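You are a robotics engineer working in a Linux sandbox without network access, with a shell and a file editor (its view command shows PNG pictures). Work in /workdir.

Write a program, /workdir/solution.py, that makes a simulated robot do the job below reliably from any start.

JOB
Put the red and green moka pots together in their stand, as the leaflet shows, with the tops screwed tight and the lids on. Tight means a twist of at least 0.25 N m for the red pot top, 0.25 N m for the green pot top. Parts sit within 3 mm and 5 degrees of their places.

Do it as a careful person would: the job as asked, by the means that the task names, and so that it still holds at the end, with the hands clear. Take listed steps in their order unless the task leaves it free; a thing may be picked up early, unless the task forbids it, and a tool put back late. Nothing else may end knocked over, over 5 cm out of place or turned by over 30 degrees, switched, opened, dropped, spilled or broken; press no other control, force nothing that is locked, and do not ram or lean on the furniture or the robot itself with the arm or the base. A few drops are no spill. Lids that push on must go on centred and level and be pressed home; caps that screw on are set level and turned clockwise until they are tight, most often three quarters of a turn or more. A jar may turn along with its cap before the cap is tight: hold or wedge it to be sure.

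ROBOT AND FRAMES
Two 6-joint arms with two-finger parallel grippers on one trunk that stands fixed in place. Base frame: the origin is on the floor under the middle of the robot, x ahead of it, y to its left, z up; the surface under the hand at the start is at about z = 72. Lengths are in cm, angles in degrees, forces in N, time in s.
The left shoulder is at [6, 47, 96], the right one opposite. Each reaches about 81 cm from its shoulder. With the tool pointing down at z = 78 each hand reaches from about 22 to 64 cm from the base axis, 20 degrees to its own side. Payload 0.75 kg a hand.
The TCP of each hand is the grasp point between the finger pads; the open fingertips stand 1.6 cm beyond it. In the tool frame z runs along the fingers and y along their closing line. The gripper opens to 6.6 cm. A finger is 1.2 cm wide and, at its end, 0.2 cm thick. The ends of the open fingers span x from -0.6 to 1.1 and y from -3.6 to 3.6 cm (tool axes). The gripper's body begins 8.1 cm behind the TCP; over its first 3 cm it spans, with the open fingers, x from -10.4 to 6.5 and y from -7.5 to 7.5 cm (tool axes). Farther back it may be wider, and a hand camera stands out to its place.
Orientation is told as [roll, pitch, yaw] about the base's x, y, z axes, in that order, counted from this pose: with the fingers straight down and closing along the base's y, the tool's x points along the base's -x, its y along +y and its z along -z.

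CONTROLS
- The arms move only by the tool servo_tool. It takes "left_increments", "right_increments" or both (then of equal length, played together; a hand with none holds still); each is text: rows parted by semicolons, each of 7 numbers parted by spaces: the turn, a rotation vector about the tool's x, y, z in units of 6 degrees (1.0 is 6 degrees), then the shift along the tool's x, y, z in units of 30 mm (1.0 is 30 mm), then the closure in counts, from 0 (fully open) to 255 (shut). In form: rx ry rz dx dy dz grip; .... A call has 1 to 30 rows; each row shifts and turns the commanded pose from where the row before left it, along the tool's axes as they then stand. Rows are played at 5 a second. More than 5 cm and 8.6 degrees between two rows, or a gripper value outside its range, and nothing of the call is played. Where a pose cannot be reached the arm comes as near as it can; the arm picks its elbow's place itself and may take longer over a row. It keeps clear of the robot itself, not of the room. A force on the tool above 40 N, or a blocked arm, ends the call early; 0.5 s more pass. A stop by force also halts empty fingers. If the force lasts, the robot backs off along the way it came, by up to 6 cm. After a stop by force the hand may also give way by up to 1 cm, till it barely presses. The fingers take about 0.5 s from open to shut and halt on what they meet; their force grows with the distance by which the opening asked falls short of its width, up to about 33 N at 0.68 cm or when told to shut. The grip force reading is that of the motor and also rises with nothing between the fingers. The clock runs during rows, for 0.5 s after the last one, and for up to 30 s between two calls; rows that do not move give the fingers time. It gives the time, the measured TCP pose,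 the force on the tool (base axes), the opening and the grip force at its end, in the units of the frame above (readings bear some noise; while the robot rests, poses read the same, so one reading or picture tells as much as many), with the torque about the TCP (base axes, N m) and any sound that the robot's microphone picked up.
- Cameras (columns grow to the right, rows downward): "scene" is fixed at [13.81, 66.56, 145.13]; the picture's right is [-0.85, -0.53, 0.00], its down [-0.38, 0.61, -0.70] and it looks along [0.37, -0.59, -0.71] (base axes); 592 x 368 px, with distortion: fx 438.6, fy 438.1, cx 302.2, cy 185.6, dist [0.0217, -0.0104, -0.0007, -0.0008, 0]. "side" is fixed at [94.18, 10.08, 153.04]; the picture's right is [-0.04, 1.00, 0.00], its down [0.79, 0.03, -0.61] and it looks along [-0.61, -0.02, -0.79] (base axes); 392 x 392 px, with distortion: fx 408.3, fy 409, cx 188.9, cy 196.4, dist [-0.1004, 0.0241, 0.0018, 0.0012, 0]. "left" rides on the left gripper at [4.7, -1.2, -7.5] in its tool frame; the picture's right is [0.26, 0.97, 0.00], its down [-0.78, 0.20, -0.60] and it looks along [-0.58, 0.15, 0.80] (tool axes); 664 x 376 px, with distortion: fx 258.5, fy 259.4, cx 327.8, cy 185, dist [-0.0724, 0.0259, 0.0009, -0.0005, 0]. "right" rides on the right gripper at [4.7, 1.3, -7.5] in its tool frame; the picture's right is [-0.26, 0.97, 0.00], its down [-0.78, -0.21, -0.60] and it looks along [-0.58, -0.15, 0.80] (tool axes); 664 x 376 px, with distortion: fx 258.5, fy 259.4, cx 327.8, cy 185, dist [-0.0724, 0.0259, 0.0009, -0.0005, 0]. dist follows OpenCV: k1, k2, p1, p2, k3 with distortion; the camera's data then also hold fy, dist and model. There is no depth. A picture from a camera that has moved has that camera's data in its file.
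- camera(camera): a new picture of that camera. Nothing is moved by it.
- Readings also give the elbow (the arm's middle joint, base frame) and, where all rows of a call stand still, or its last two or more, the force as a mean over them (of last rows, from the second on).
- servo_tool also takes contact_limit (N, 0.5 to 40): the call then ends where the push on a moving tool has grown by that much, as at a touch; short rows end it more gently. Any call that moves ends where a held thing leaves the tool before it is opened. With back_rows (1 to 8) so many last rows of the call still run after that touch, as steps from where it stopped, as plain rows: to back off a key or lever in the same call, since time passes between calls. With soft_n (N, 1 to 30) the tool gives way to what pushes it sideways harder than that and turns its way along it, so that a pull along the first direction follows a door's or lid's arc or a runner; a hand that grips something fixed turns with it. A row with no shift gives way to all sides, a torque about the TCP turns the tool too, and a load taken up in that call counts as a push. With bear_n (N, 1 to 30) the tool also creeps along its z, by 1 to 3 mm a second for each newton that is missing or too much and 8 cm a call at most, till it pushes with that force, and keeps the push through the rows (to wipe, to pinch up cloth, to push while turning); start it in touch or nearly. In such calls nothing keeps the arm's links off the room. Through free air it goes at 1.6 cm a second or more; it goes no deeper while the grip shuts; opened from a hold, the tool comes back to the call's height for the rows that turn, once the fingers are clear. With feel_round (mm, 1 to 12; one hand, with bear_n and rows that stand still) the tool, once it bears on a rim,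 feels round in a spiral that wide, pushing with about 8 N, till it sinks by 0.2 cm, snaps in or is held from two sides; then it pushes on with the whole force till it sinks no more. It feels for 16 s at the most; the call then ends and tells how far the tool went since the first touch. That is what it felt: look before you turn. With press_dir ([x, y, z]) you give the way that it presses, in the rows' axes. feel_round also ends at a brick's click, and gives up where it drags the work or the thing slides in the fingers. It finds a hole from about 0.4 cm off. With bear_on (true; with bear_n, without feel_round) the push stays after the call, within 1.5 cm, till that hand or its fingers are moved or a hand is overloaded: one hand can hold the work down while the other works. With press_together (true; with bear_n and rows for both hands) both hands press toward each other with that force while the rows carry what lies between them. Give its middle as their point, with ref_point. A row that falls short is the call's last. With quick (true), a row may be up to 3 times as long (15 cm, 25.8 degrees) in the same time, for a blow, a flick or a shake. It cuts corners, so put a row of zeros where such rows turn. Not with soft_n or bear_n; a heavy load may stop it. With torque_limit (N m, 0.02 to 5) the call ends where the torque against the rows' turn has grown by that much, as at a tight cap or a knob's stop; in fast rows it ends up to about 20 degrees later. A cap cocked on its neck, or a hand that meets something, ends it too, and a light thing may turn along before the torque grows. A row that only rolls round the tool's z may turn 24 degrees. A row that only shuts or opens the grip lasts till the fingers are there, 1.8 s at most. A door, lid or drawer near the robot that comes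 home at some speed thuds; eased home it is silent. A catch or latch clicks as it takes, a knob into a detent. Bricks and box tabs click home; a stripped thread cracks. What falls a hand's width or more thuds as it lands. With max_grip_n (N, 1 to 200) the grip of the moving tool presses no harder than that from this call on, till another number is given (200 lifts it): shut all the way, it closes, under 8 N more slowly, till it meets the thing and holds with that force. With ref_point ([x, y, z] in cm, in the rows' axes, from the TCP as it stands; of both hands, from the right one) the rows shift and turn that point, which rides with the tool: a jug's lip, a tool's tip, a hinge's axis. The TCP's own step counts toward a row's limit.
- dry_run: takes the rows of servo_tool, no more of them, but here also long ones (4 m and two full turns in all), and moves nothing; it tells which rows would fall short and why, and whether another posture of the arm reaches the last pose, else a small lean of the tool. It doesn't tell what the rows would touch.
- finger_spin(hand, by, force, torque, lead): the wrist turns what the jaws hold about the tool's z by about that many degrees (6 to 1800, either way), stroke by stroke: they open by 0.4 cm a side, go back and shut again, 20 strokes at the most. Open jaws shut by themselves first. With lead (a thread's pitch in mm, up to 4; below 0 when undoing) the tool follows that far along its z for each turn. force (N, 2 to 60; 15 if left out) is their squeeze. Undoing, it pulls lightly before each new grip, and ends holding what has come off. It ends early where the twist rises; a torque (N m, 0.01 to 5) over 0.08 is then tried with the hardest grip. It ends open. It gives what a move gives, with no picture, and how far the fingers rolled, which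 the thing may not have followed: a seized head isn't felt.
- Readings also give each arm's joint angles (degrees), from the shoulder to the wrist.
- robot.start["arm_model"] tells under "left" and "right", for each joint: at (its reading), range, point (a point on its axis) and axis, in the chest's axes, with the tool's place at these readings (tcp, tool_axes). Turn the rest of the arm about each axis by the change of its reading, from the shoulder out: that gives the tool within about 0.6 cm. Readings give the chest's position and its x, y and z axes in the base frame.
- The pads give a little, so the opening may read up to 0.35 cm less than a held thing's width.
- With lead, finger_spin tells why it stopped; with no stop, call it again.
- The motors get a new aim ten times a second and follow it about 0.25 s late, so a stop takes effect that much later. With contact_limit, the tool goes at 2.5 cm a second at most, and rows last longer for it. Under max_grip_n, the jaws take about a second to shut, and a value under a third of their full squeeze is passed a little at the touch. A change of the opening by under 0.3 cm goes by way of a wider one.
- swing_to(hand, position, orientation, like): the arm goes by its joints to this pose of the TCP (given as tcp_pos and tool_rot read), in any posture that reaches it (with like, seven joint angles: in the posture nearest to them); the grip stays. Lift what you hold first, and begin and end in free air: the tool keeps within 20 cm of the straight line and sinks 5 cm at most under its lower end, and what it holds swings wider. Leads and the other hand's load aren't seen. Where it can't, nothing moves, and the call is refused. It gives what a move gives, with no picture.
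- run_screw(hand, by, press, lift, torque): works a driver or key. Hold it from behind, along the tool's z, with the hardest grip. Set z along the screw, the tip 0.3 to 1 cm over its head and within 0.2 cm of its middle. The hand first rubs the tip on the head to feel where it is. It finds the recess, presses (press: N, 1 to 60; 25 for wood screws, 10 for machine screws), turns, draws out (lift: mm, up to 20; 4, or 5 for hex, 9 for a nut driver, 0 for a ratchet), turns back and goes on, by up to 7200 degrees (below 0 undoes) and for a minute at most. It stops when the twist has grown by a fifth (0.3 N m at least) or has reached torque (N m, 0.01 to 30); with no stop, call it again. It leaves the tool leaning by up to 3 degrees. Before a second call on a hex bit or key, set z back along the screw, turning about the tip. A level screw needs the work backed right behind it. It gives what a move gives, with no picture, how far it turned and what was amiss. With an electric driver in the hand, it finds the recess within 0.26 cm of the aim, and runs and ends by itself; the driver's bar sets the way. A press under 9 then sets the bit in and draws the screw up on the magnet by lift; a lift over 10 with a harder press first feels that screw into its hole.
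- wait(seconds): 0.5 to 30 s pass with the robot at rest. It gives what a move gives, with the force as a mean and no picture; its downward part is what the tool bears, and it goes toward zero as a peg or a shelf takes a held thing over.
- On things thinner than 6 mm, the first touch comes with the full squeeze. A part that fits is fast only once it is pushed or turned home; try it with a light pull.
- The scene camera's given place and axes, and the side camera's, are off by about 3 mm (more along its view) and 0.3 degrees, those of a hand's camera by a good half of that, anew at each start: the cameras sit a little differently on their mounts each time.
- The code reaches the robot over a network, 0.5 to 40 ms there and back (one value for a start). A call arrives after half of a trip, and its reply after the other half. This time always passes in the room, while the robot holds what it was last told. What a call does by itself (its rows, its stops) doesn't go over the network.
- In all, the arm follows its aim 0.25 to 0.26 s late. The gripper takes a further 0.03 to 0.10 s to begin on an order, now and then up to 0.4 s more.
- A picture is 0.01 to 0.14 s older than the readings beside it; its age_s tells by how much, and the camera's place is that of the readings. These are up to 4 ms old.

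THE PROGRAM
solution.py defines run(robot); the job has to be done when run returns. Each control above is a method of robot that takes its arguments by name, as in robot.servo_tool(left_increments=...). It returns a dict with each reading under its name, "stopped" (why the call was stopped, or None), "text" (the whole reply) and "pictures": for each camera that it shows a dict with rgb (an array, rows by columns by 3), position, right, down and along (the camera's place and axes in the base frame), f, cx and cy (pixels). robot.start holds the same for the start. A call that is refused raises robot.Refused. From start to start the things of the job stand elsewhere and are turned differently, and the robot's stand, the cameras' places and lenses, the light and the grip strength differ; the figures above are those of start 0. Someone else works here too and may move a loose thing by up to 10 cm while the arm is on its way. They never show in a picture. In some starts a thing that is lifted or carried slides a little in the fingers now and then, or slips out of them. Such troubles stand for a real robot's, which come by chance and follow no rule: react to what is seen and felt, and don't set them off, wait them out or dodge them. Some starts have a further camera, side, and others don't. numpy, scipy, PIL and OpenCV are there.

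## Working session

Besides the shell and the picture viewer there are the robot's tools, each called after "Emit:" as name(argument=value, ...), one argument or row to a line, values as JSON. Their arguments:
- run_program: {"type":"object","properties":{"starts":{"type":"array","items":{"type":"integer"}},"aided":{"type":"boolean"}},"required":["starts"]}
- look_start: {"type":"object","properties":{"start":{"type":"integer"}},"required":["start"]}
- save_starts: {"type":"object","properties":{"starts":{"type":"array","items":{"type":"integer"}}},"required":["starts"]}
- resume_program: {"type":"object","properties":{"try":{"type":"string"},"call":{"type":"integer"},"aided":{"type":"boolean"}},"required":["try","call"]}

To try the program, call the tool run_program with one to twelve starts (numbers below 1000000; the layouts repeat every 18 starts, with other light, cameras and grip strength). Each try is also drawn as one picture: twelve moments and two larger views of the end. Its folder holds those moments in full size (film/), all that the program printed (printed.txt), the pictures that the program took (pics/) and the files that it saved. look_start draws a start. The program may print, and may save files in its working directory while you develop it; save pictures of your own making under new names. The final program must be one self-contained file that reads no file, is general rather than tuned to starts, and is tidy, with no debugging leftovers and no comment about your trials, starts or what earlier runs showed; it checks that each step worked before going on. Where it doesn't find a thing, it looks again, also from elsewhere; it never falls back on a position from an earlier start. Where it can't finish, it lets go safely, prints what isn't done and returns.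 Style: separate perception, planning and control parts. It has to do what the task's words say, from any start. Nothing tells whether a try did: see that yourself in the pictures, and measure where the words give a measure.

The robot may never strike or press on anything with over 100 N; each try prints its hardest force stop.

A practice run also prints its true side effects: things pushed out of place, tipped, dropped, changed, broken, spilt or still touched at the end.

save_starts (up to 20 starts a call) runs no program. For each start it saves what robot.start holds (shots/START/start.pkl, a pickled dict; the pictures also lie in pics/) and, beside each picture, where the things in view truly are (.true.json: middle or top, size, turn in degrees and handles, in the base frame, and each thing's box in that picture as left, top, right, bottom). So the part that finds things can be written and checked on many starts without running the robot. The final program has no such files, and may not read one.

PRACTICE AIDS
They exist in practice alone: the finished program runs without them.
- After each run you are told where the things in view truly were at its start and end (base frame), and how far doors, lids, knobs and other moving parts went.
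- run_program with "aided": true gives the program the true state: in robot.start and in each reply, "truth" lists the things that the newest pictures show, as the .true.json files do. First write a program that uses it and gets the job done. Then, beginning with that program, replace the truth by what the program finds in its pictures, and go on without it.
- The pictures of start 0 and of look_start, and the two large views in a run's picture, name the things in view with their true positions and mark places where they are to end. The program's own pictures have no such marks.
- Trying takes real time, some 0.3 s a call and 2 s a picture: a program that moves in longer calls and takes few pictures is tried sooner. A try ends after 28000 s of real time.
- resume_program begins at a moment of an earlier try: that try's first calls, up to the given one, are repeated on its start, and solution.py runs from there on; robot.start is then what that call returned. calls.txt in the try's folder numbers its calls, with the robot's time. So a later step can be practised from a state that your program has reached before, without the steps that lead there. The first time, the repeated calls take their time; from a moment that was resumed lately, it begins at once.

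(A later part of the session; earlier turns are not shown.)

Emit:
run_program(
  starts=[162,163,164,165,166,167,168,169,170,171,172,177],
  aided=true,
)

```text
start 162: the program ran to its end; ended at 1141 s after 1120 calls; force stops 0; side effects: none; picture: runs/040_start162/film.png
truly, at the start (base frame, cm): pot stand middle [44.9, 9.1, 74.4], turned -90.0 degrees; large boiler middle [33.3, 22.7, 76.3], turned -90.0 degrees; large filled funnel middle [57.7, 32.8, 75.9], turned -165.0 degrees; large gasket middle [33.4, 4.5, 73.6], turned -90.0 degrees; large filter plate middle [55.8, 23.1, 74.5], turned -90.0 degrees; red pot lid middle [31.0, 32.5, 74.7], turned -89.0 degrees; small boiler middle [36.0, -4.4, 75.9], turned -176.0 degrees; small filled funnel middle [55.4, -13.8, 75.5], turned 5.0 degrees; small gasket middle [33.3, 13.5, 73.6], turned -90.0 degrees; small filter plate middle [55.9, -4.9, 74.5], turned -90.0 degrees; green pot lid middle [35.3, -14.2, 74.7], turned 120.0 degrees; red pot top middle [45.8, 30.1, 76.9], turned -180.0 degrees; green pot top middle [46.0, -11.9, 76.4], turned -180.0 degrees; moka parts board middle [44.4, 9.1, 73.4], turned -90.0 degrees; walnut divider middle [37.7, -32.5, 73.0], turned -90.0 degrees; yellow bar cloth middle [35.4, 45.4, 74.1]
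truly, at the end (base frame, cm): pot stand middle [42.4, 10.1, 74.4], turned -89.0 degrees; large boiler middle [42.3, 16.2, 77.8], turned -108.0 degrees; large filled funnel middle [42.4, 16.1, 78.3], turned 149.0 degrees; large gasket middle [42.3, 16.1, 81.0], turned -148.0 degrees; large filter plate middle [42.4, 16.2, 81.8], turned -129.0 degrees; red pot lid middle [42.3, 16.2, 87.9], turned -100.0 degrees; small boiler middle [42.5, 4.2, 77.4], turned 123.0 degrees; small filled funnel middle [42.6, 4.2, 77.9], turned -59.0 degrees; small gasket middle [42.5, 4.2, 80.2], turned 117.0 degrees; small filter plate middle [42.6, 4.1, 81.0], turned -177.0 degrees; green pot lid middle [42.5, 4.2, 86.1], turned 157.0 degrees; red pot top middle [42.3, 17.8, 83.3], turned -88.0 degrees; green pot top middle [42.4, 5.8, 81.9], turned -86.0 degrees; yellow bar cloth middle [35.4, 45.4, 74.1]; walnut divider middle [37.7, -32.5, 73.0], turned -90.0 degrees; red napkin middle [51.1, 44.2, 73.6]
Setback: the small gasket doesn't sit right
Both pots are put together.
calls 1120 pics 91 t 1140.5 real 1146

start 163: the program ran to its end; ended at 1112 s after 1073 calls; force stops 0; side effects: none; picture: runs/040_start163/film.png
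truly, at the start (base frame, cm): pot stand middle [43.9, 7.4, 74.4], turned -89.0 degrees; large boiler middle [32.2, 20.9, 76.3], turned -89.0 degrees; large filled funnel middle [54.5, -15.8, 75.9], turned 42.0 degrees; large gasket middle [29.8, -1.4, 73.6], turned -141.0 degrees; large filter plate middle [54.7, 21.6, 74.5], turned -89.0 degrees; red pot lid middle [32.1, 30.2, 74.7], turned -89.0 degrees; small boiler middle [31.1, 13.6, 75.9], turned 177.0 degrees; small filled funnel middle [54.8, 12.6, 75.5], turned -89.0 degrees; small gasket middle [54.2, 6.1, 73.6], turned 34.0 degrees; small filter plate middle [55.1, -6.4, 74.5], turned -89.0 degrees; green pot lid middle [32.8, -15.8, 74.7], turned -89.0 degrees; red pot top middle [51.7, 32.7, 76.9], turned -6.0 degrees; green pot top middle [42.5, -9.5, 76.4], turned -22.0 degrees; moka parts board middle [43.4, 7.4, 73.4], turned -89.0 degrees; yellow bar cloth middle [35.4, 45.4, 74.1]; walnut divider middle [37.7, -32.5, 73.0], turned -90.0 degrees
truly, at the end (base frame, cm): pot stand middle [40.6, 8.2, 74.4], turned -89.0 degrees; large boiler middle [40.6, 14.3, 77.8], turned 98.0 degrees; large filled funnel middle [40.6, 14.2, 78.3], turned -131.0 degrees; large gasket middle [40.6, 14.2, 81.0], turned 13.0 degrees; large filter plate middle [40.6, 14.3, 81.8], turned 58.0 degrees; red pot lid middle [40.5, 14.3, 87.9], turned -101.0 degrees; small boiler middle [40.7, 2.3, 77.4], turned -105.0 degrees; small filled funnel middle [40.8, 2.3, 77.9], turned -23.0 degrees; small gasket middle [40.7, 2.3, 80.2], turned 101.0 degrees; small filter plate middle [40.8, 2.4, 81.0], turned 7.0 degrees; green pot lid middle [40.7, 2.3, 86.1], turned -73.0 degrees; red pot top middle [40.5, 15.9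, 83.3], turned -87.0 degrees; green pot top middle [40.6, 3.9, 82.0], turned -84.0 degrees; yellow bar cloth middle [35.4, 45.4, 74.1]; walnut divider middle [37.7, -32.5, 73.0], turned -90.0 degrees; red napkin middle [51.1, 44.2, 73.6]
Setback: the small lid isn't where it was
Both pots are put together.
calls 1073 pics 91 t 1112.3 real 1074

start 164: the program ran to its end; ended at 1252 s after 1223 calls; force stops 0; side effects: none; picture: runs/040_start164/film.png
truly, at the start (base frame, cm): pot stand middle [43.0, -2.2, 74.4], turned 87.0 degrees; large boiler middle [32.6, 12.9, 76.3], turned -91.0 degrees; large filled funnel middle [57.3, -7.9, 75.9], turned 125.0 degrees; large gasket middle [36.6, 21.9, 73.6], turned -100.0 degrees; large filter plate middle [55.1, 13.0, 74.5], turned -91.0 degrees; red pot lid middle [41.7, 14.1, 74.7], turned -177.0 degrees; small boiler middle [31.1, -10.4, 75.9], turned -55.0 degrees; small filled funnel middle [51.7, 0.7, 75.5], turned -69.0 degrees; small gasket middle [30.4, 3.6, 73.6], turned 92.0 degrees; small filter plate middle [54.9, -15.0, 74.5], turned -91.0 degrees; green pot lid middle [30.4, -21.9, 74.7], turned -173.0 degrees; red pot top middle [56.2, 20.6, 76.9], turned 172.0 degrees; green pot top middle [50.5, -24.0, 76.4], turned -17.0 degrees; moka parts board middle [43.5, -0.9, 73.4], turned -91.0 degrees; yellow bar cloth middle [35.3, 35.5, 74.1]; walnut divider middle [37.7, -42.5, 73.0], turned -90.0 degrees
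truly, at the end (base frame, cm): pot stand middle [40.7, 0.3, 74.4], turned 83.0 degrees; large boiler middle [39.9, -5.8, 77.8], turned 76.0 degrees; large filled funnel middle [40.0, -5.8, 78.3], turned -52.0 degrees; large gasket middle [40.0, -5.8, 81.0], turned 86.0 degrees; large filter plate middle [39.9, -5.8, 81.8], turned 21.0 degrees; red pot lid middle [40.0, -5.8, 87.9], turned -172.0 degrees; small boiler middle [41.5, 6.4, 77.4], turned -153.0 degrees; small filled funnel middle [41.5, 6.4, 77.9], turned 179.0 degrees; small gasket middle [41.5, 6.4, 80.2], turned -44.0 degrees; green pot lid middle [41.5, 6.4, 86.1], turned -171.0 degrees; red pot top middle [39.8, -7.4, 83.3], turned 84.0 degrees; green pot top middle [41.3, 4.8, 81.9], turned 83.0 degrees; walnut divider middle [37.7, -42.5, 73.0], turned -90.0 degrees; yellow bar cloth middle [35.3, 35.5, 74.1]; red napkin middle [51.1, 34.3, 73.6]; walnut divider middle [55.0, -42.5, 73.0], turned -90.0 degrees
Setback: the fingers met something on their way to the stand
Setback: the stand isn't where it was
Setback: the large gasket doesn't sit right
Both pots are put together.
calls 1223 pics 102 t 1252.1 real 1245

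start 165: the program ran to its end; ended at 1162 s after 1191 calls; force stops 0; side effects: none; picture: runs/040_start165/film.png
truly, at the start (base frame, cm): pot stand middle [40.2, 12.5, 74.4], turned -89.0 degrees; large boiler middle [28.4, 26.0, 76.3], turned -89.0 degrees; large filled funnel middle [49.2, 8.0, 75.9], turned 37.0 degrees; large gasket middle [52.1, -8.7, 73.6], turned 132.0 degrees; large filter plate middle [50.9, 26.7, 74.5], turned -89.0 degrees; red pot lid middle [28.2, 35.3, 74.7], turned -89.0 degrees; small boiler middle [27.8, 4.9, 75.9], turned -59.0 degrees; small filled funnel middle [51.1, 17.7, 75.5], turned -89.0 degrees; small gasket middle [27.2, 13.4, 73.6], turned 28.0 degrees; small filter plate middle [51.5, -1.3, 74.5], turned -89.0 degrees; green pot lid middle [29.2, -10.7, 74.7], turned -89.0 degrees; red pot top middle [39.0, 32.2, 76.9], turned 0.0 degrees; green pot top middle [40.7, -5.9, 76.4], turned -116.0 degrees; walnut divider middle [32.7, -27.5, 73.0], turned -90.0 degrees; walnut divider middle [50.0, -27.5, 73.0], turned -90.0 degrees; moka parts board middle [39.7, 12.5, 73.4], turned -89.0 degrees
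truly, at the end (base frame, cm): pot stand middle [40.1, 12.7, 74.4], turned -90.0 degrees; large boiler middle [40.0, 18.8, 77.8], turned 74.0 degrees; large filled funnel middle [40.0, 18.8, 78.3], turned -162.0 degrees; large gasket middle [40.0, 18.8, 81.0], turned -28.0 degrees; large filter plate middle [40.0, 18.8, 81.8], turned 50.0 degrees; red pot lid middle [40.1, 18.7, 87.9], turned -100.0 degrees; small boiler middle [40.1, 6.6, 77.4], turned 143.0 degrees; small filled funnel middle [40.1, 6.5, 77.9], turned 73.0 degrees; small gasket middle [40.1, 6.5, 80.2], turned -152.0 degrees; small filter plate middle [40.2, 6.5, 81.0], turned 96.0 degrees; green pot lid middle [40.0, 6.5, 86.1], turned -69.0 degrees; red pot top middle [40.0, 20.3, 83.3], turned -89.0 degrees; green pot top middle [40.0, 8.1, 82.0], turned -86.0 degrees; yellow bar cloth middle [30.4, 50.4, 74.1]; red napkin middle [46.1, 49.2, 73.6]; walnut divider middle [32.7, -27.5, 73.0], turned -90.0 degrees
Setback: the small boiler isn't where it was
Setback: the small boiler slipped in the fingers
Both pots are put together.
calls 1191 pics 102 t 1162.4 real 1104

start 166: the program ran to its end; ended at 1013 s after 1015 calls; force stops 0; side effects: none; picture: runs/040_start166/film.png
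truly, at the start (base frame, cm): pot stand middle [40.5, 12.0, 74.4], turned -90.0 degrees; large boiler middle [26.4, 24.0, 76.3], turned 20.0 degrees; large filled funnel middle [51.5, 7.0, 75.9], turned -90.0 degrees; large gasket middle [29.8, 8.5, 73.6], turned -139.0 degrees; large filter plate middle [51.5, 26.0, 74.5], turned -90.0 degrees; red pot lid middle [26.9, 34.2, 74.7], turned 154.0 degrees; small boiler middle [54.6, -8.4, 75.9], turned 177.0 degrees; small filled funnel middle [51.5, 17.0, 75.5], turned -90.0 degrees; small gasket middle [29.0, 16.5, 73.6], turned -90.0 degrees; small filter plate middle [51.5, -2.0, 74.5], turned -90.0 degrees; green pot lid middle [26.0, -9.7, 74.7], turned 115.0 degrees; red pot top middle [40.3, 30.1, 76.9], turned -13.0 degrees; green pot top middle [37.8, -5.5, 76.4], turned -9.0 degrees; moka parts board middle [40.0, 12.0, 73.4], turned -90.0 degrees; walnut divider middle [32.7, -27.5, 73.0], turned -90.0 degrees; walnut divider middle [50.0, -27.5, 73.0], turned -90.0 degrees
truly, at the end (base frame, cm): pot stand middle [40.3, 12.2, 74.4], turned -90.0 degrees; large boiler middle [40.2, 18.1, 77.8], turned -176.0 degrees; large filled funnel middle [40.1, 18.2, 78.3], turned 67.0 degrees; large gasket middle [40.1, 18.1, 81.0], turned 29.0 degrees; large filter plate middle [40.1, 18.1, 81.8], turned 45.0 degrees; red pot lid middle [40.3, 18.1, 87.9], turned 146.0 degrees; small boiler middle [40.1, 6.2, 77.4], turned -19.0 degrees; small filled funnel middle [40.1, 6.2, 77.9], turned 39.0 degrees; small gasket middle [40.1, 6.1, 80.2], turned 34.0 degrees; small filter plate middle [40.2, 6.2, 81.0], turned 64.0 degrees; green pot lid middle [40.1, 6.1, 86.1], turned 136.0 degrees; red pot top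 middle [40.2, 19.7, 83.3], turned -90.0 degrees; green pot top middle [40.1, 7.8, 82.0], turned -88.0 degrees; yellow bar cloth middle [30.3, 50.5, 74.1]; red napkin middle [46.1, 49.3, 73.6]; walnut divider middle [32.7, -27.5, 73.0], turned -90.0 degrees
Both pots are put together.
calls 1015 pics 84 t 1013.3 real 1031

start 167: the program ran to its end; ended at 1241 s after 1258 calls; force stops 0; side effects: none; picture: runs/040_start167/film.png
truly, at the start (base frame, cm): pot stand middle [45.5, 7.0, 74.4], turned -90.0 degrees; large boiler middle [31.4, 20.1, 76.3], turned 159.0 degrees; large filled funnel middle [55.9, -16.6, 75.9], turned 112.0 degrees; large gasket middle [34.0, 2.5, 73.6], turned -90.0 degrees; large filter plate middle [56.5, 21.0, 74.5], turned -90.0 degrees; red pot lid middle [34.1, 32.3, 74.7], turned 124.0 degrees; small boiler middle [34.0, -6.7, 75.9], turned -90.0 degrees; small filled funnel middle [59.1, 13.6, 75.5], turned 97.0 degrees; small gasket middle [36.1, 9.9, 73.6], turned 104.0 degrees; small filter plate middle [56.5, -7.0, 74.5], turned -90.0 degrees; green pot lid middle [34.0, -16.0, 74.7], turned -90.0 degrees; red pot top middle [51.9, 30.2, 76.9], turned -45.0 degrees; green pot top middle [45.0, -11.7, 76.4], turned 77.0 degrees; moka parts board middle [45.0, 7.0, 73.4], turned -90.0 degrees; walnut divider middle [37.7, -32.5, 73.0], turned -90.0 degrees; walnut divider middle [55.0, -32.5, 73.0], turned -90.0 degrees
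truly, at the end (base frame, cm): pot stand middle [43.2, 9.5, 74.4], turned -90.0 degrees; large boiler middle [43.2, 15.4, 77.8], turned -21.0 degrees; large filled funnel middle [43.2, 15.5, 78.3], turned -29.0 degrees; large gasket middle [43.2, 15.4, 81.0], turned 52.0 degrees; large filter plate middle [43.1, 15.5, 81.8], turned 63.0 degrees; red pot lid middle [43.2, 15.4, 87.9], turned 110.0 degrees; small boiler middle [43.1, 3.4, 77.4], turned -17.0 degrees; small filled funnel middle [43.1, 3.5, 77.9], turned 134.0 degrees; small gasket middle [43.2, 3.5, 80.2], turned 98.0 degrees; small filter plate middle [43.1, 3.5, 81.0], turned -25.0 degrees; green pot lid middle [43.2, 3.5, 86.1], turned -44.0 degrees; red pot top middle [43.2, 17.0, 83.3], turned -90.0 degrees; green pot top middle [43.1, 5.0, 82.0], turned -90.0 degrees; yellow bar cloth middle [35.4, 45.4, 74.1]; walnut divider middle [37.7, -32.5, 73.0], turned -90.0 degrees; red napkin middle [51.1, 44.2, 73.6]
Setback: the small gasket doesn't sit right
Setback: the small gasket doesn't sit right
Both pots are put together.
calls 1258 pics 99 t 1241.1 real 1209

start 168: the program ran to its end; ended at 1199 s after 1168 calls; force stops 0; side effects: none; picture: runs/040_start168/film.png
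truly, at the start (base frame, cm): pot stand middle [43.2, 7.6, 74.4], turned -90.0 degrees; large boiler middle [31.7, 21.3, 76.3], turned -90.0 degrees; large filled funnel middle [45.8, -8.6, 75.9], turned 170.0 degrees; large gasket middle [28.3, 5.4, 73.6], turned 91.0 degrees; large filter plate middle [54.2, 21.6, 74.5], turned -90.0 degrees; red pot lid middle [29.9, 34.2, 74.7], turned 90.0 degrees; small boiler middle [28.0, -6.3, 75.9], turned -180.0 degrees; small filled funnel middle [57.6, 11.9, 75.5], turned -110.0 degrees; small gasket middle [53.6, 32.9, 73.6], turned 151.0 degrees; small filter plate middle [54.2, -6.4, 74.5], turned -90.0 degrees; green pot lid middle [56.2, -13.4, 74.7], turned 37.0 degrees; red pot top middle [44.3, 28.6, 76.9], turned 180.0 degrees; green pot top middle [45.9, -16.9, 76.4], turned 179.0 degrees; moka parts board middle [42.7, 7.6, 73.4], turned -90.0 degrees; walnut divider middle [37.7, -32.5, 73.0], turned -90.0 degrees; walnut divider middle [55.0, -32.5, 73.0], turned -90.0 degrees
truly, at the end (base frame, cm): pot stand middle [41.1, 4.3, 74.4], turned -91.0 degrees; large boiler middle [41.3, 10.4, 77.8], turned -105.0 degrees; large filled funnel middle [41.3, 10.4, 78.3], turned 168.0 degrees; large gasket middle [41.3, 10.5, 81.0], turned 86.0 degrees; large filter plate middle [41.3, 10.5, 81.8], turned -128.0 degrees; red pot lid middle [41.3, 10.4, 87.9], turned 73.0 degrees; small boiler middle [41.1, -1.8, 77.4], turned 72.0 degrees; small filled funnel middle [41.1, -1.8, 77.9], turned 119.0 degrees; small gasket middle [41.2, -1.8, 80.2], turned 77.0 degrees; small filter plate middle [41.1, -1.7, 81.0], turned 167.0 degrees; green pot lid middle [41.2, -1.8, 86.1], turned 56.0 degrees; red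 pot top middle [41.2, 12.0, 83.3], turned -89.0 degrees; green pot top middle [40.9, -0.2, 82.0], turned -84.0 degrees; yellow bar cloth middle [35.4, 45.4, 74.1]; walnut divider middle [37.7, -32.5, 73.0], turned -90.0 degrees; red napkin middle [51.1, 44.2, 73.6]
Setback: the small boiler slipped in the fingers
Setback: the large top slipped in the fingers
Both pots are put together.
calls 1168 pics 101 t 1198.5 real 1156

start 169: the program ran to its end; ended at 1282 s after 1247 calls; force stops 0; side effects: none; picture: runs/040_start169/film.png
truly, at the start (base frame, cm): pot stand middle [44.9, 7.1, 74.4], turned -90.0 degrees; large boiler middle [34.4, 17.2, 76.3], turned 174.0 degrees; large filled funnel middle [53.9, 8.4, 75.9], turned 114.0 degrees; large gasket middle [33.0, 7.9, 73.6], turned 109.0 degrees; large filter plate middle [55.9, 21.1, 74.5], turned -90.0 degrees; red pot lid middle [38.4, 28.6, 74.7], turned 139.0 degrees; small boiler middle [41.4, -9.2, 75.9], turned -177.0 degrees; small filled funnel middle [47.3, 21.7, 75.5], turned 16.0 degrees; small gasket middle [46.7, 30.7, 73.6], turned -179.0 degrees; small filter plate middle [55.9, -6.9, 74.5], turned -90.0 degrees; green pot lid middle [30.9, -12.4, 74.7], turned -108.0 degrees; red pot top middle [56.1, 30.0, 76.9], turned 108.0 degrees; green pot top middle [56.4, -15.4, 76.4], turned -71.0 degrees; moka parts board middle [44.4, 7.1, 73.4], turned -90.0 degrees; walnut divider middle [37.7, -32.5, 73.0], turned -90.0 degrees; walnut divider middle [55.0, -32.5, 73.0], turned -90.0 degrees
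truly, at the end (base frame, cm): pot stand middle [43.6, 9.5, 74.4], turned -91.0 degrees; large boiler middle [43.9, 15.5, 77.8], turned 158.0 degrees; large filled funnel middle [43.9, 15.5, 78.3], turned 96.0 degrees; large gasket middle [43.9, 15.5, 81.0], turned 74.0 degrees; large filter plate middle [43.9, 15.5, 81.8], turned -93.0 degrees; red pot lid middle [43.9, 15.5, 87.9], turned 128.0 degrees; small boiler middle [43.5, 3.5, 77.4], turned 73.0 degrees; small filled funnel middle [43.4, 3.5, 77.9], turned 180.0 degrees; green pot lid middle [43.5, 3.5, 86.1], turned -89.0 degrees; red pot top middle [43.9, 17.1, 83.3], turned -91.0 degrees; green pot top middle [43.4, 5.1, 81.9], turned -88.0 degrees; yellow bar cloth middle [35.3, 45.5, 74.1]; walnut divider middle [37.7, -32.5, 73.0], turned -90.0 degrees; red napkin middle [51.1, 44.3, 73.6]; walnut divider middle [55.0, -32.5, 73.0], turned -90.0 degrees; cork ring middle [55.0, 64.5, 72.7], turned -90.0 degrees
Both pots are put together.
calls 1247 pics 89 t 1282.1 real 1267

start 170: the program ran to its end; ended at 1381 s after 1391 calls; force stops 0; side effects: none; picture: runs/040_start170/film.png
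truly, at the start (base frame, cm): pot stand middle [46.1, 8.0, 74.4], turned -90.0 degrees; large boiler middle [36.1, 19.8, 76.3], turned -71.0 degrees; large filled funnel middle [57.2, 3.0, 75.9], turned -90.0 degrees; large gasket middle [34.7, 3.4, 73.6], turned -90.0 degrees; large filter plate middle [57.1, 22.0, 74.5], turned -90.0 degrees; red pot lid middle [34.9, 28.4, 74.7], turned 3.0 degrees; small boiler middle [31.1, -3.2, 75.9], turned -177.0 degrees; small filled funnel middle [55.1, 10.3, 75.5], turned 139.0 degrees; small gasket middle [36.6, -13.8, 73.6], turned 104.0 degrees; small filter plate middle [57.2, -6.0, 74.5], turned -90.0 degrees; green pot lid middle [58.7, -13.1, 74.7], turned -25.0 degrees; red pot top middle [45.2, 30.9, 76.9], turned 37.0 degrees; green pot top middle [47.3, -13.0, 76.4], turned -180.0 degrees; moka parts board middle [45.6, 8.0, 73.4], turned -90.0 degrees; walnut divider middle [37.7, -32.5, 73.0], turned -90.0 degrees; walnut divider middle [55.0, -32.5, 73.0], turned -90.0 degrees
truly, at the end (base frame, cm): pot stand middle [43.9, 10.3, 74.4], turned -91.0 degrees; large boiler middle [44.0, 16.2, 77.8], turned 86.0 degrees; large filled funnel middle [44.1, 16.1, 78.3], turned 62.0 degrees; large gasket middle [44.1, 16.1, 81.0], turned 50.0 degrees; large filter plate middle [44.2, 16.1, 81.8], turned 51.0 degrees; red pot lid middle [44.1, 16.1, 87.9], turned -4.0 degrees; small boiler middle [43.7, 4.2, 77.4], turned 24.0 degrees; small filled funnel middle [43.8, 4.2, 77.9], turned -49.0 degrees; small gasket middle [43.7, 4.2, 80.2], turned -52.0 degrees; small filter plate middle [43.7, 4.2, 81.0], turned 96.0 degrees; green pot lid middle [43.7, 4.2, 86.1], turned -3.0 degrees; red pot top middle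 [44.0, 17.7, 83.3], turned -90.0 degrees; green pot top middle [43.6, 5.8, 82.0], turned -87.0 degrees; yellow bar cloth middle [35.4, 45.4, 74.1]; walnut divider middle [37.7, -32.5, 73.0], turned -90.0 degrees; red napkin middle [51.1, 44.2, 73.6]
Setback: the large plate doesn't sit right
Setback: the large plate doesn't sit right
Setback: the large plate didn't go in
Setback: the large plate doesn't sit right
Setback: the large plate doesn't sit right
Setback: the small top slipped in the fingers
Both pots are put together.
calls 1391 pics 119 t 1381.0 real 1290

start 171: the program ran to its end; ended at 1069 s after 1039 calls; force stops 0; side effects: none; picture: runs/040_start171/film.png
truly, at the start (base frame, cm): pot stand middle [45.5, 12.0, 74.4], turned -90.0 degrees; large boiler middle [35.1, 25.0, 76.3], turned -173.0 degrees; large filled funnel middle [57.9, 12.2, 75.9], turned -94.0 degrees; large gasket middle [34.0, 7.5, 73.6], turned -90.0 degrees; large filter plate middle [56.5, 26.0, 74.5], turned -90.0 degrees; red pot lid middle [45.3, 32.0, 74.7], turned -35.0 degrees; small boiler middle [31.8, -2.2, 75.9], turned 20.0 degrees; small filled funnel middle [54.8, -11.6, 75.5], turned -174.0 degrees; small gasket middle [34.0, 16.5, 73.6], turned -90.0 degrees; small filter plate middle [56.5, -2.0, 74.5], turned -90.0 degrees; green pot lid middle [32.1, -10.6, 74.7], turned 180.0 degrees; red pot top middle [58.5, 35.6, 76.9], turned 87.0 degrees; green pot top middle [46.6, -9.0, 76.4], turned -180.0 degrees; walnut divider middle [37.7, -27.5, 73.0], turned -90.0 degrees; moka parts board middle [45.0, 12.0, 73.4], turned -90.0 degrees; walnut divider middle [55.0, -27.5, 73.0], turned -90.0 degrees
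truly, at the end (base frame, cm): pot stand middle [42.8, 10.3, 74.4], turned -90.0 degrees; large boiler middle [43.1, 16.2, 77.8], turned 167.0 degrees; large filled funnel middle [43.1, 16.2, 78.3], turned -106.0 degrees; large gasket middle [43.0, 16.2, 81.0], turned -126.0 degrees; large filter plate middle [43.0, 16.2, 81.8], turned -117.0 degrees; red pot lid middle [43.1, 16.2, 87.9], turned -54.0 degrees; small boiler middle [42.8, 4.3, 77.4], turned -66.0 degrees; small filled funnel middle [42.8, 4.3, 77.9], turned 133.0 degrees; small gasket middle [42.8, 4.3, 80.2], turned 131.0 degrees; small filter plate middle [42.7, 4.3, 81.0], turned 157.0 degrees; green pot lid middle [42.8, 4.3, 86.1], turned -164.0 degrees; red pot top middle [43.0, 17.8, 83.3], turned -88.0 degrees; green pot top middle [42.7, 5.9, 82.0], turned -89.0 degrees; yellow bar cloth middle [35.4, 50.4, 74.1]; red napkin middle [51.1, 49.2, 73.6]; walnut divider middle [37.7, -27.5, 73.0], turned -90.0 degrees
Setback: the large boiler isn't where it was
Setback: the large gasket didn't go in
Both pots are put together.
calls 1039 pics 93 t 1068.5 real 1062

start 172: the program ran to its end; ended at 744 s after 697 calls; force stops 0; side effects: none; picture: runs/040_start172/film.png
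truly, at the start (base frame, cm): pot stand middle [41.5, 10.8, 74.4], turned -87.0 degrees; large boiler middle [30.5, 27.7, 76.3], turned -86.0 degrees; large filled funnel middle [53.8, 9.6, 75.9], turned 49.0 degrees; large gasket middle [31.4, 7.4, 73.6], turned -157.0 degrees; large filter plate middle [51.5, 26.0, 74.5], turned -90.0 degrees; red pot lid middle [31.0, 37.9, 74.7], turned -152.0 degrees; small boiler middle [29.0, -1.7, 75.9], turned -90.0 degrees; small filled funnel middle [52.4, 32.5, 75.5], turned -85.0 degrees; small gasket middle [27.0, 16.5, 73.6], turned -165.0 degrees; small filter plate middle [51.5, -2.0, 74.5], turned -90.0 degrees; green pot lid middle [26.4, -12.0, 74.7], turned 67.0 degrees; red pot top middle [41.6, 33.0, 76.9], turned 180.0 degrees; green pot top middle [41.6, -9.0, 76.4], turned 180.0 degrees; walnut divider middle [32.7, -27.5, 73.0], turned -90.0 degrees; moka parts board middle [40.0, 12.0, 73.4], turned -90.0 degrees; walnut divider middle [50.0, -27.5, 73.0], turned -90.0 degrees
truly, at the end (base frame, cm): pot stand middle [41.4, 10.8, 74.4], turned -87.0 degrees; large boiler middle [41.1, 16.9, 77.8], turned -88.0 degrees; large filled funnel middle [28.2, 24.3, 75.9], turned -17.0 degrees; large gasket middle [31.4, 7.4, 73.6], turned -157.0 degrees; large filter plate middle [51.5, 26.0, 74.5], turned -90.0 degrees; red pot lid middle [31.0, 37.9, 74.7], turned -152.0 degrees; small boiler middle [41.7, 4.9, 77.4], turned -75.0 degrees; small filled funnel middle [52.4, 32.5, 75.5], turned -85.0 degrees; small gasket middle [27.0, 16.5, 73.6], turned -165.0 degrees; small filter plate middle [51.5, -2.0, 74.5], turned -90.0 degrees; green pot lid middle [26.4, -12.0, 74.7], turned 67.0 degrees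; red pot top middle [41.6, 33.0, 76.9], turned 180.0 degrees; green pot top middle [41.6, -9.0, 76.4], turned 180.0 degrees; yellow bar cloth middle [30.4, 50.4, 74.1]; red napkin middle [46.1, 49.2, 73.6]; walnut divider middle [32.7, -27.5, 73.0], turned -90.0 degrees
Setback: the fingers missed the large funnel
Setback: the large funnel doesn't stand yet
Setback: the fingers met something on their way to the large funnel
Setback: the left hand didn't get where it was sent
Setback: the fingers met something on their way to the large funnel
Setback: the left hand didn't get where it was sent
Setback: the fingers met something on their way to the large funnel
Setback: the left hand didn't get where it was sent
Setback: the fingers met something on their way to the large funnel
Setback: the left hand didn't get where it was sent
Stopped: the left hand didn't get where it was sent
Not done: the large funnel isn't in its place; the large gasket isn't in its place; the large plate isn't in its place; the large top isn't in its place; the large lid isn't in its place; the small funnel isn't in its place; the small gasket isn't in its place; the small plate isn't in its place; the small top isn't in its place; the small lid isn't in its place
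calls 697 pics 89 t 744.3 real 491

start 177: the program ran to its end; ended at 1055 s after 1027 calls; force stops 0; side effects: none; picture: runs/040_start177/film.png
truly, at the start (base frame, cm): pot stand middle [40.5, 17.0, 74.4], turned -90.0 degrees; large boiler middle [29.0, 30.7, 76.3], turned -90.0 degrees; large filled funnel middle [49.1, 20.6, 75.9], turned 68.0 degrees; large gasket middle [28.0, 14.0, 73.6], turned 29.0 degrees; large filter plate middle [51.5, 31.0, 74.5], turned -90.0 degrees; red pot lid middle [26.1, 42.7, 74.7], turned -2.0 degrees; small boiler middle [29.0, 3.3, 75.9], turned -90.0 degrees; small filled funnel middle [35.5, 2.7, 75.5], turned -87.0 degrees; small gasket middle [29.0, 21.5, 73.6], turned -90.0 degrees; small filter plate middle [51.5, 3.0, 74.5], turned -90.0 degrees; green pot lid middle [27.9, -5.7, 74.7], turned -104.0 degrees; red pot top middle [42.9, 36.3, 76.9], turned 86.0 degrees; green pot top middle [46.6, -5.6, 76.4], turned 24.0 degrees; walnut divider middle [32.7, -22.5, 73.0], turned -90.0 degrees; walnut divider middle [50.0, -22.5, 73.0], turned -90.0 degrees; moka parts board middle [40.0, 17.0, 73.4], turned -90.0 degrees
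truly, at the end (base frame, cm): pot stand middle [39.8, 17.1, 74.4], turned -87.0 degrees; large boiler middle [39.5, 23.1, 77.8], turned -103.0 degrees; large filled funnel middle [39.5, 23.1, 78.3], turned 52.0 degrees; large gasket middle [39.5, 23.1, 81.0], turned 34.0 degrees; large filter plate middle [39.5, 23.1, 81.8], turned -124.0 degrees; red pot lid middle [39.5, 23.0, 87.9], turned -26.0 degrees; small boiler middle [40.2, 11.1, 77.4], turned -88.0 degrees; small filled funnel middle [40.2, 11.2, 77.9], turned -71.0 degrees; small gasket middle [40.2, 11.2, 80.2], turned -100.0 degrees; green pot lid middle [40.2, 11.1, 86.1], turned -81.0 degrees; red pot top middle [39.4, 24.7, 83.3], turned -86.0 degrees; green pot top middle [40.1, 12.7, 82.0], turned -85.0 degrees; yellow bar cloth middle [30.4, 55.4, 74.1]; red napkin middle [46.1, 54.2, 73.6]; walnut divider middle [32.7, -22.5, 73.0], turned -90.0 degrees; moka parts board middle [40.0, 17.0, 73.4], turned -90.0 degrees
Both pots are put together.
calls 1027 pics 88 t 1055.2 real 1046
```

```bash
cd /workdir; python3 exp/cock.py 040; grep -h "cocking" runs/040_*/log.txt | awk '{print $3,$4,$6}' | sort | awk '{k=$1" "$3; a[k]=a[k]" "$2} END{for(k in a) print k":"a[k]}' | sort; grep -n -E "SETBACK|pick|locate|sink|settle|grip|\[[0-9]+ #" runs/040_start172/log.txt | sed -n '20,90p' | cut -c1-230
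```

```text
040_start162 large gasket 0 pre (0, 0) first (0, 0, [81.2, 82.4], 80.0, 0) end 572.0 
040_start162 small gasket 0 pre (0, 0) first (0, 0, [80.4, 81.6], 79.2, 0) end 580.0 
040_start163 large gasket 0 pre (0, 0) first (0, 0, [81.2, 82.4], 80.0, 0) end 572.0 
040_start163 small gasket 0 pre (0, 0) first (0, 0, [80.4, 81.6], 79.2, 0) end 579.0 
040_start164 large gasket 0 pre (0, 0) first (0, 0, [81.2, 82.4], 80.0, 0) end 571.0 
040_start164 small gasket 0 pre (0, 0) first (0, 0, [80.4, 81.6], 79.2, 0) end 578.0 
040_start165 large gasket 0 pre (0, 1) first (0, 0, [81.2, 82.4], 80.0, 0) end 571.0 
040_start165 small gasket 0 pre (0, 0) first (0, 0, [80.4, 81.6], 79.2, 0) end 571.0 
040_start166 large gasket 0 pre (0, 0) first (0, 0, [81.2, 82.4], 80.0, 0) end 568.0 
040_start166 small gasket 0 pre (0, 0) first (0, 0, [80.4, 81.6], 79.2, 0) end 573.0 
040_start167 large gasket 0 pre (0, 0) first (0, 0, [81.2, 82.4], 80.0, 0) end 572.0 
040_start167 small gasket 0 pre (0, 0) first (0, 0, [80.4, 81.6], 79.2, 0) end 577.0 
040_start168 large gasket 0 pre (0, 0) first (0, 0, [81.2, 82.4], 80.0, 0) end 571.0 
040_start168 small gasket 0 pre (0, 0) first (0, 0, [80.4, 81.6], 79.2, 0) end 578.0 
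040_start169 large gasket 0 pre (0, 0) first (0, 0, [81.2, 82.4], 80.0, 0) end 572.0 
040_start169 small gasket 0 pre (0, 0) first (0, 0, [80.4, 81.6], 79.2, 0) end 581.0 
040_start170 large gasket 0 pre (0, 0) first (0, 0, [81.2, 82.4], 80.0, 0) end 575.0 
040_start170 small gasket 0 pre (0, 0) first (0, 0, [80.4, 81.6], 79.2, 0) end 577.0 
040_start171 large gasket 0 pre (0, 0) first (0, 0, [81.2, 82.4], 80.0, 0) end 571.0 
040_start171 small gasket 0 pre (0, 0) first (0, 0, [80.4, 81.6], 79.2, 0) end 573.0 
040_start177 large gasket 0 pre (0, 0) first (0, 0, [81.2, 82.4], 80.0, 0) end 571.0 
040_start177 small gasket 0 pre (0, 0) first (0, 0, [80.4, 81.6], 79.2, 0) end 572.0 
cocking/cocking [40.24: large
cocking/cocking [40.25: large
cocking/cocking [40.28: large
cocking/cocking [40.2: large
cocking/cocking [40.34: large
cocking/cocking [40.3: large
cocking/cocking [40.45: large
cocking/cocking [40.46: large
cocking/cocking [40.47: small small small
cocking/cocking [40.48: large
cocking/cocking [40.49: small
cocking/cocking [40.51: small
cocking/cocking [40.53: large
cocking/cocking [40.54: large small
cocking/cocking [40.5: large
cocking/cocking [40.61: small
cocking/cocking [40.63: small small
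cocking/cocking [40.6: small
cocking/cocking [41.09: small small
cocking/cocking [41.49: large
cocking/cocking [41.53: large
cocking/cocking [41.81: small
cocking/cocking [41.8: small
cocking/cocking [42.19: small
cocking/cocking [42.21: small
cocking/cocking [42.26: large
cocking/cocking [42.32: large
cocking/cocking [42.61: large
cocking/cocking [42.64: small
cocking/cocking [42.67: large
cocking/cocking [42.79: small
cocking/cocking [43.34: large
cocking/cocking [43.38: large
cocking/cocking [43.49: small
cocking/cocking [43.51: small
cocking/cocking [44.56: small
cocking/cocking [44.57: large
cocking/cocking [44.63: large
cocking/cocking [44.65: small
cocking/cocking [44.73: large large
cocking/cocking [44.74: large large
cocking/cocking [44.75: large
cocking/cocking [44.76: large large
cocking/cocking [44.78: large
cocking/cocking [44.7: large
cocking/cocking [44.95: large
cocking/cocking [44.96: large large
cocking/cocking [44.98: large
cocking/cocking [45.03: large
cocking/cocking [45.07: large
cocking/cocking [45.: large
cocking/cocking [50.87: large
cocking/cocking [50.92: large
cocking/cocking [51.69: small
cocking/cocking [51.87: large
cocking/cocking [52.07: small
cocking/cocking [52.33: small
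cocking/cocking [54.14: large
cocking/cocking [54.46: large
cocking/cocking [54.68: small
cocking/cocking [55.36: large
cocking/cocking [55.45: large
cocking/cocking [55.63: large
cocking/cocking [55.89: large
cocking/cocking [55.: large
cocking/cocking [56.15: small
cocking/cocking [56.24: small
cocking/cocking [56.59: small
cocking/cocking [56.91: small
cocking/cocking [57.06: large
cocking/cocking [57.15: small
cocking/cocking [58.03: small
cocking/cocking [: small
gasket t0: 0.02 0.05 0.05 0.06 0.07 0.07 0.08 0.09 0.09 0.10 0.11 0.12 0.13 0.13 0.15 0.15 0.17 0.17 0.17 0.17 0.19 0.19 0.19 0.21 0.21 0.22 0.22 0.22 0.23 0.23 0.24 0.26 0.26 0.29 0.30 0.32 0.33 0.36 0.36 0.38 0.38 0.41 0.49 0.50 0.58 0.61
gasket t3: 1.20 1.23
gasket t4: 1.30 1.55
gasket t5: 1.94 2.06 2.07 2.11
plate t0: 0.04 0.05 0.06 0.14 0.14 0.15 0.15 0.18 0.23 0.26 0.27 0.29 0.37 0.39 0.42 0.47 0.48 0.74 0.83 0.95 1.10 1.10 1.10 1.10 1.10 1.10 1.10 1.10 1.10 1.10 1.10 1.10 1.10 1.10 1.10 1.10 1.10 1.10 1.10 1.10 1.10 1.10
plate t1: 0.38 0.69
plate t2: 1.10 1.58
plate t3: 0.48 1.57 1.65 1.70
plate t4: 1.32 1.95
31:  [28 #134] measure_base/measure_stand stand [41.85 11.26 73.26] d [ 0.02  0.09 -0.05] tilt [ 0. -0.] sup 0.90 seen 0.23  | true [41.5 10.8 73.2] off [0.35 0.46 0.06] t0 y-87.0
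32:  settle True 6 [-0.05 -0.01 -1.76] [ 0.02 -0.09 -0.05]
33:  sink left 0.66 21 [0.03 0.05] p [42.2   5.27 78.87] F [-1.3, 0.8, 8.0] M [0.25, 0.15, 0.02] w 5.09 19.2
34:  grip (6.6,) p [42.37  5.48 78.8 ] F [0.0, 0.0, 1.4] M [0.0, -0.01, 0.02] w 6.58 0.1 
36:  [29 #175] put_in_place/let_go small boiler [42.09  5.31 74.87] d [-0.09  0.09  0.07] tilt [ 1.1 -0.6] sup 0.76 seen 1.00  | true [41.8  4.9 74.7] off [0.29 0.41 0.17] t0 y-75.0
38:pick large funnel left lean 12 yaw -37 cost 0.7 spot None 
39:  [30 #177] pick/pick_upright large funnel [54.14 10.15 73.32] d [-0.02  0.05 -0.06] tilt [0.2 0. ] sup 0.92 seen 1.00  | true [53.8  9.6 73.2] off [0.34 0.55 0.12] t0 y49.0
40:  settle True 3 [-0.04 -0.12 -1.24] [-0.29 -0.15  0.01]
41:  sink left -0.04 4 [ 0.07 -0.02] p [53.92 10.3  79.72] F [-4.0, 2.7, 2.8] M [0.04, 0.0, -0.04] w 6.19 0.1
42:  grip (0.0, 15) p [53.87 10.24 79.53] F [3.3, -2.9, 2.9] M [0.23, 0.15, 0.01] w 0.04 0.0 
43:  grip (1.6400000000000001,) p [53.98 10.34 79.73] F [-9.3, 6.0, 1.9] M [-0.01, -0.09, 0.01] w 1.62 0.1 
45:!! SETBACK 1 the fingers missed the large funnel | lost large funnel
46:  locate large funnel False 4 pics to 35 [54.14 10.15 73.32] ([47.9, 15.4, 75.9], 180)
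47:  locate large funnel False 22 pics to 57 [54.14 10.15 73.32] ([47.9, 15.4, 75.9], 180)
48:  locate_fallen large funnel True 26 pics to 57 [48.17 15.79 76.01] tilt 179 ([47.9, 15.4, 75.9], 180)
50:pick large funnel left lean 174 yaw 0 cost 124.0 spot [28.22 24.37 73.31] RIGHTS hand tilt 7 stance 0
51:  settle True 1 [-0.06 -0.11 -4.09] [-0.17  0.02  0.06]
52:  sink left -0.12 14 [ 0.03 -0.12] p [48.24 15.91 75.54] F [3.7, -2.4, 2.1] M [0.06, 0.25, 0.07] w 6.22 0.1
53:  grip (0.0, 20) p [48.26 15.93 75.53] F [-4.5, 2.9, 2.3] M [-0.14, -0.17, 0.01] w 4.13 18.3 
56:  settle False 10 [ 0.03  0.05 -1.65] [0.07 0.03 0.12]
57:  sink left 1.03 9 [-0.02 -0.05] p [28.41 24.46 75.5 ] F [-3.8, 3.4, 10.1] M [0.11, 0.38, -0.02] w 4.13 18.0
58:  grip (6.6,) p [28.68 24.79 75.43] F [3.8, -3.9, -0.5] M [0.17, 0.23, 0.04] w 6.59 0.1 
59:  locate large funnel False 4 pics to 63 [28.25 24.42 78.61] ([28.2, 24.3, 75.9], 180)
60:  locate large funnel False 22 pics to 85 [28.25 24.42 78.61] ([28.2, 24.3, 75.9], 180)
61:  locate_fallen large funnel True 26 pics to 85 [28.37 24.6  75.84] tilt 178 ([28.2, 24.3, 75.9], 180)
62:!! SETBACK 2 the large funnel doesn't stand yet | lost None
64:pick large funnel left lean -132 yaw 50 cost 75.1 spot [28.49  0.37 73.31] RIGHTS hand tilt 46 stance 80
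65:  settle True 3 [ 0.07 -0.07 -4.3 ] [-0.02 -0.02  0.02]
66:  sink left 4.09 80 [ 0.09 -0.07] p [27.61 24.31 79.29] F [-1.1, 0.6, 1.0] M [-0.02, -0.04, -0.01] w 6.22 0.0
68:!! SETBACK 3 the fingers met something on their way to the large funnel | lost large funnel
69:!! SETBACK 4 the left hand didn't get where it was sent | lost None
71:pick large funnel left lean -132 yaw 50 cost 75.1 spot [28.49  0.37 73.31] RIGHTS hand tilt 46 stance 80
72:  settle True 1 [ 0.04 -0.07 -4.23] [-0.05 -0.35  0.04]
73:  sink left 3.97 80 [-0.09  0.05] p [27.79 24.19 79.16] F [-0.3, 0.5, 0.9] M [-0.01, -0.02, 0.0] w 6.22 0.2
75:!! SETBACK 5 the fingers met something on their way to the large funnel | lost large funnel
76:!! SETBACK 6 the left hand didn't get where it was sent | lost None
78:pick large funnel left lean -132 yaw 50 cost 75.1 spot [28.49  0.37 73.31] RIGHTS hand tilt 46 stance 80
79:  settle True 0 [ 0.08  0.01 -4.29] [-0.27 -0.23  0.  ]
80:  sink left 4.05 80 [ 0.03 -0.09] p [27.67 24.33 79.24] F [-0.4, 1.2, 1.2] M [0.03, -0.03, 0.02] w 6.22 0.0
82:!! SETBACK 7 the fingers met something on their way to the large funnel | lost large funnel
83:!! SETBACK 8 the left hand didn't get where it was sent | lost None
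85:pick large funnel left lean -132 yaw 50 cost 75.1 spot [28.49  0.37 73.31] RIGHTS hand tilt 46 stance 80
86:  settle True 1 [ 0.08  0.06 -4.42] [-0.1  -0.06 -0.01]
87:  sink left 3.99 80 [ 0.   -0.16] p [27.7  24.39 79.18] F [1.0, 1.6, 1.8] M [0.03, -0.01, 0.06] w 6.22 0.1
89:!! SETBACK 9 the fingers met something on their way to the large funnel | lost large funnel
```

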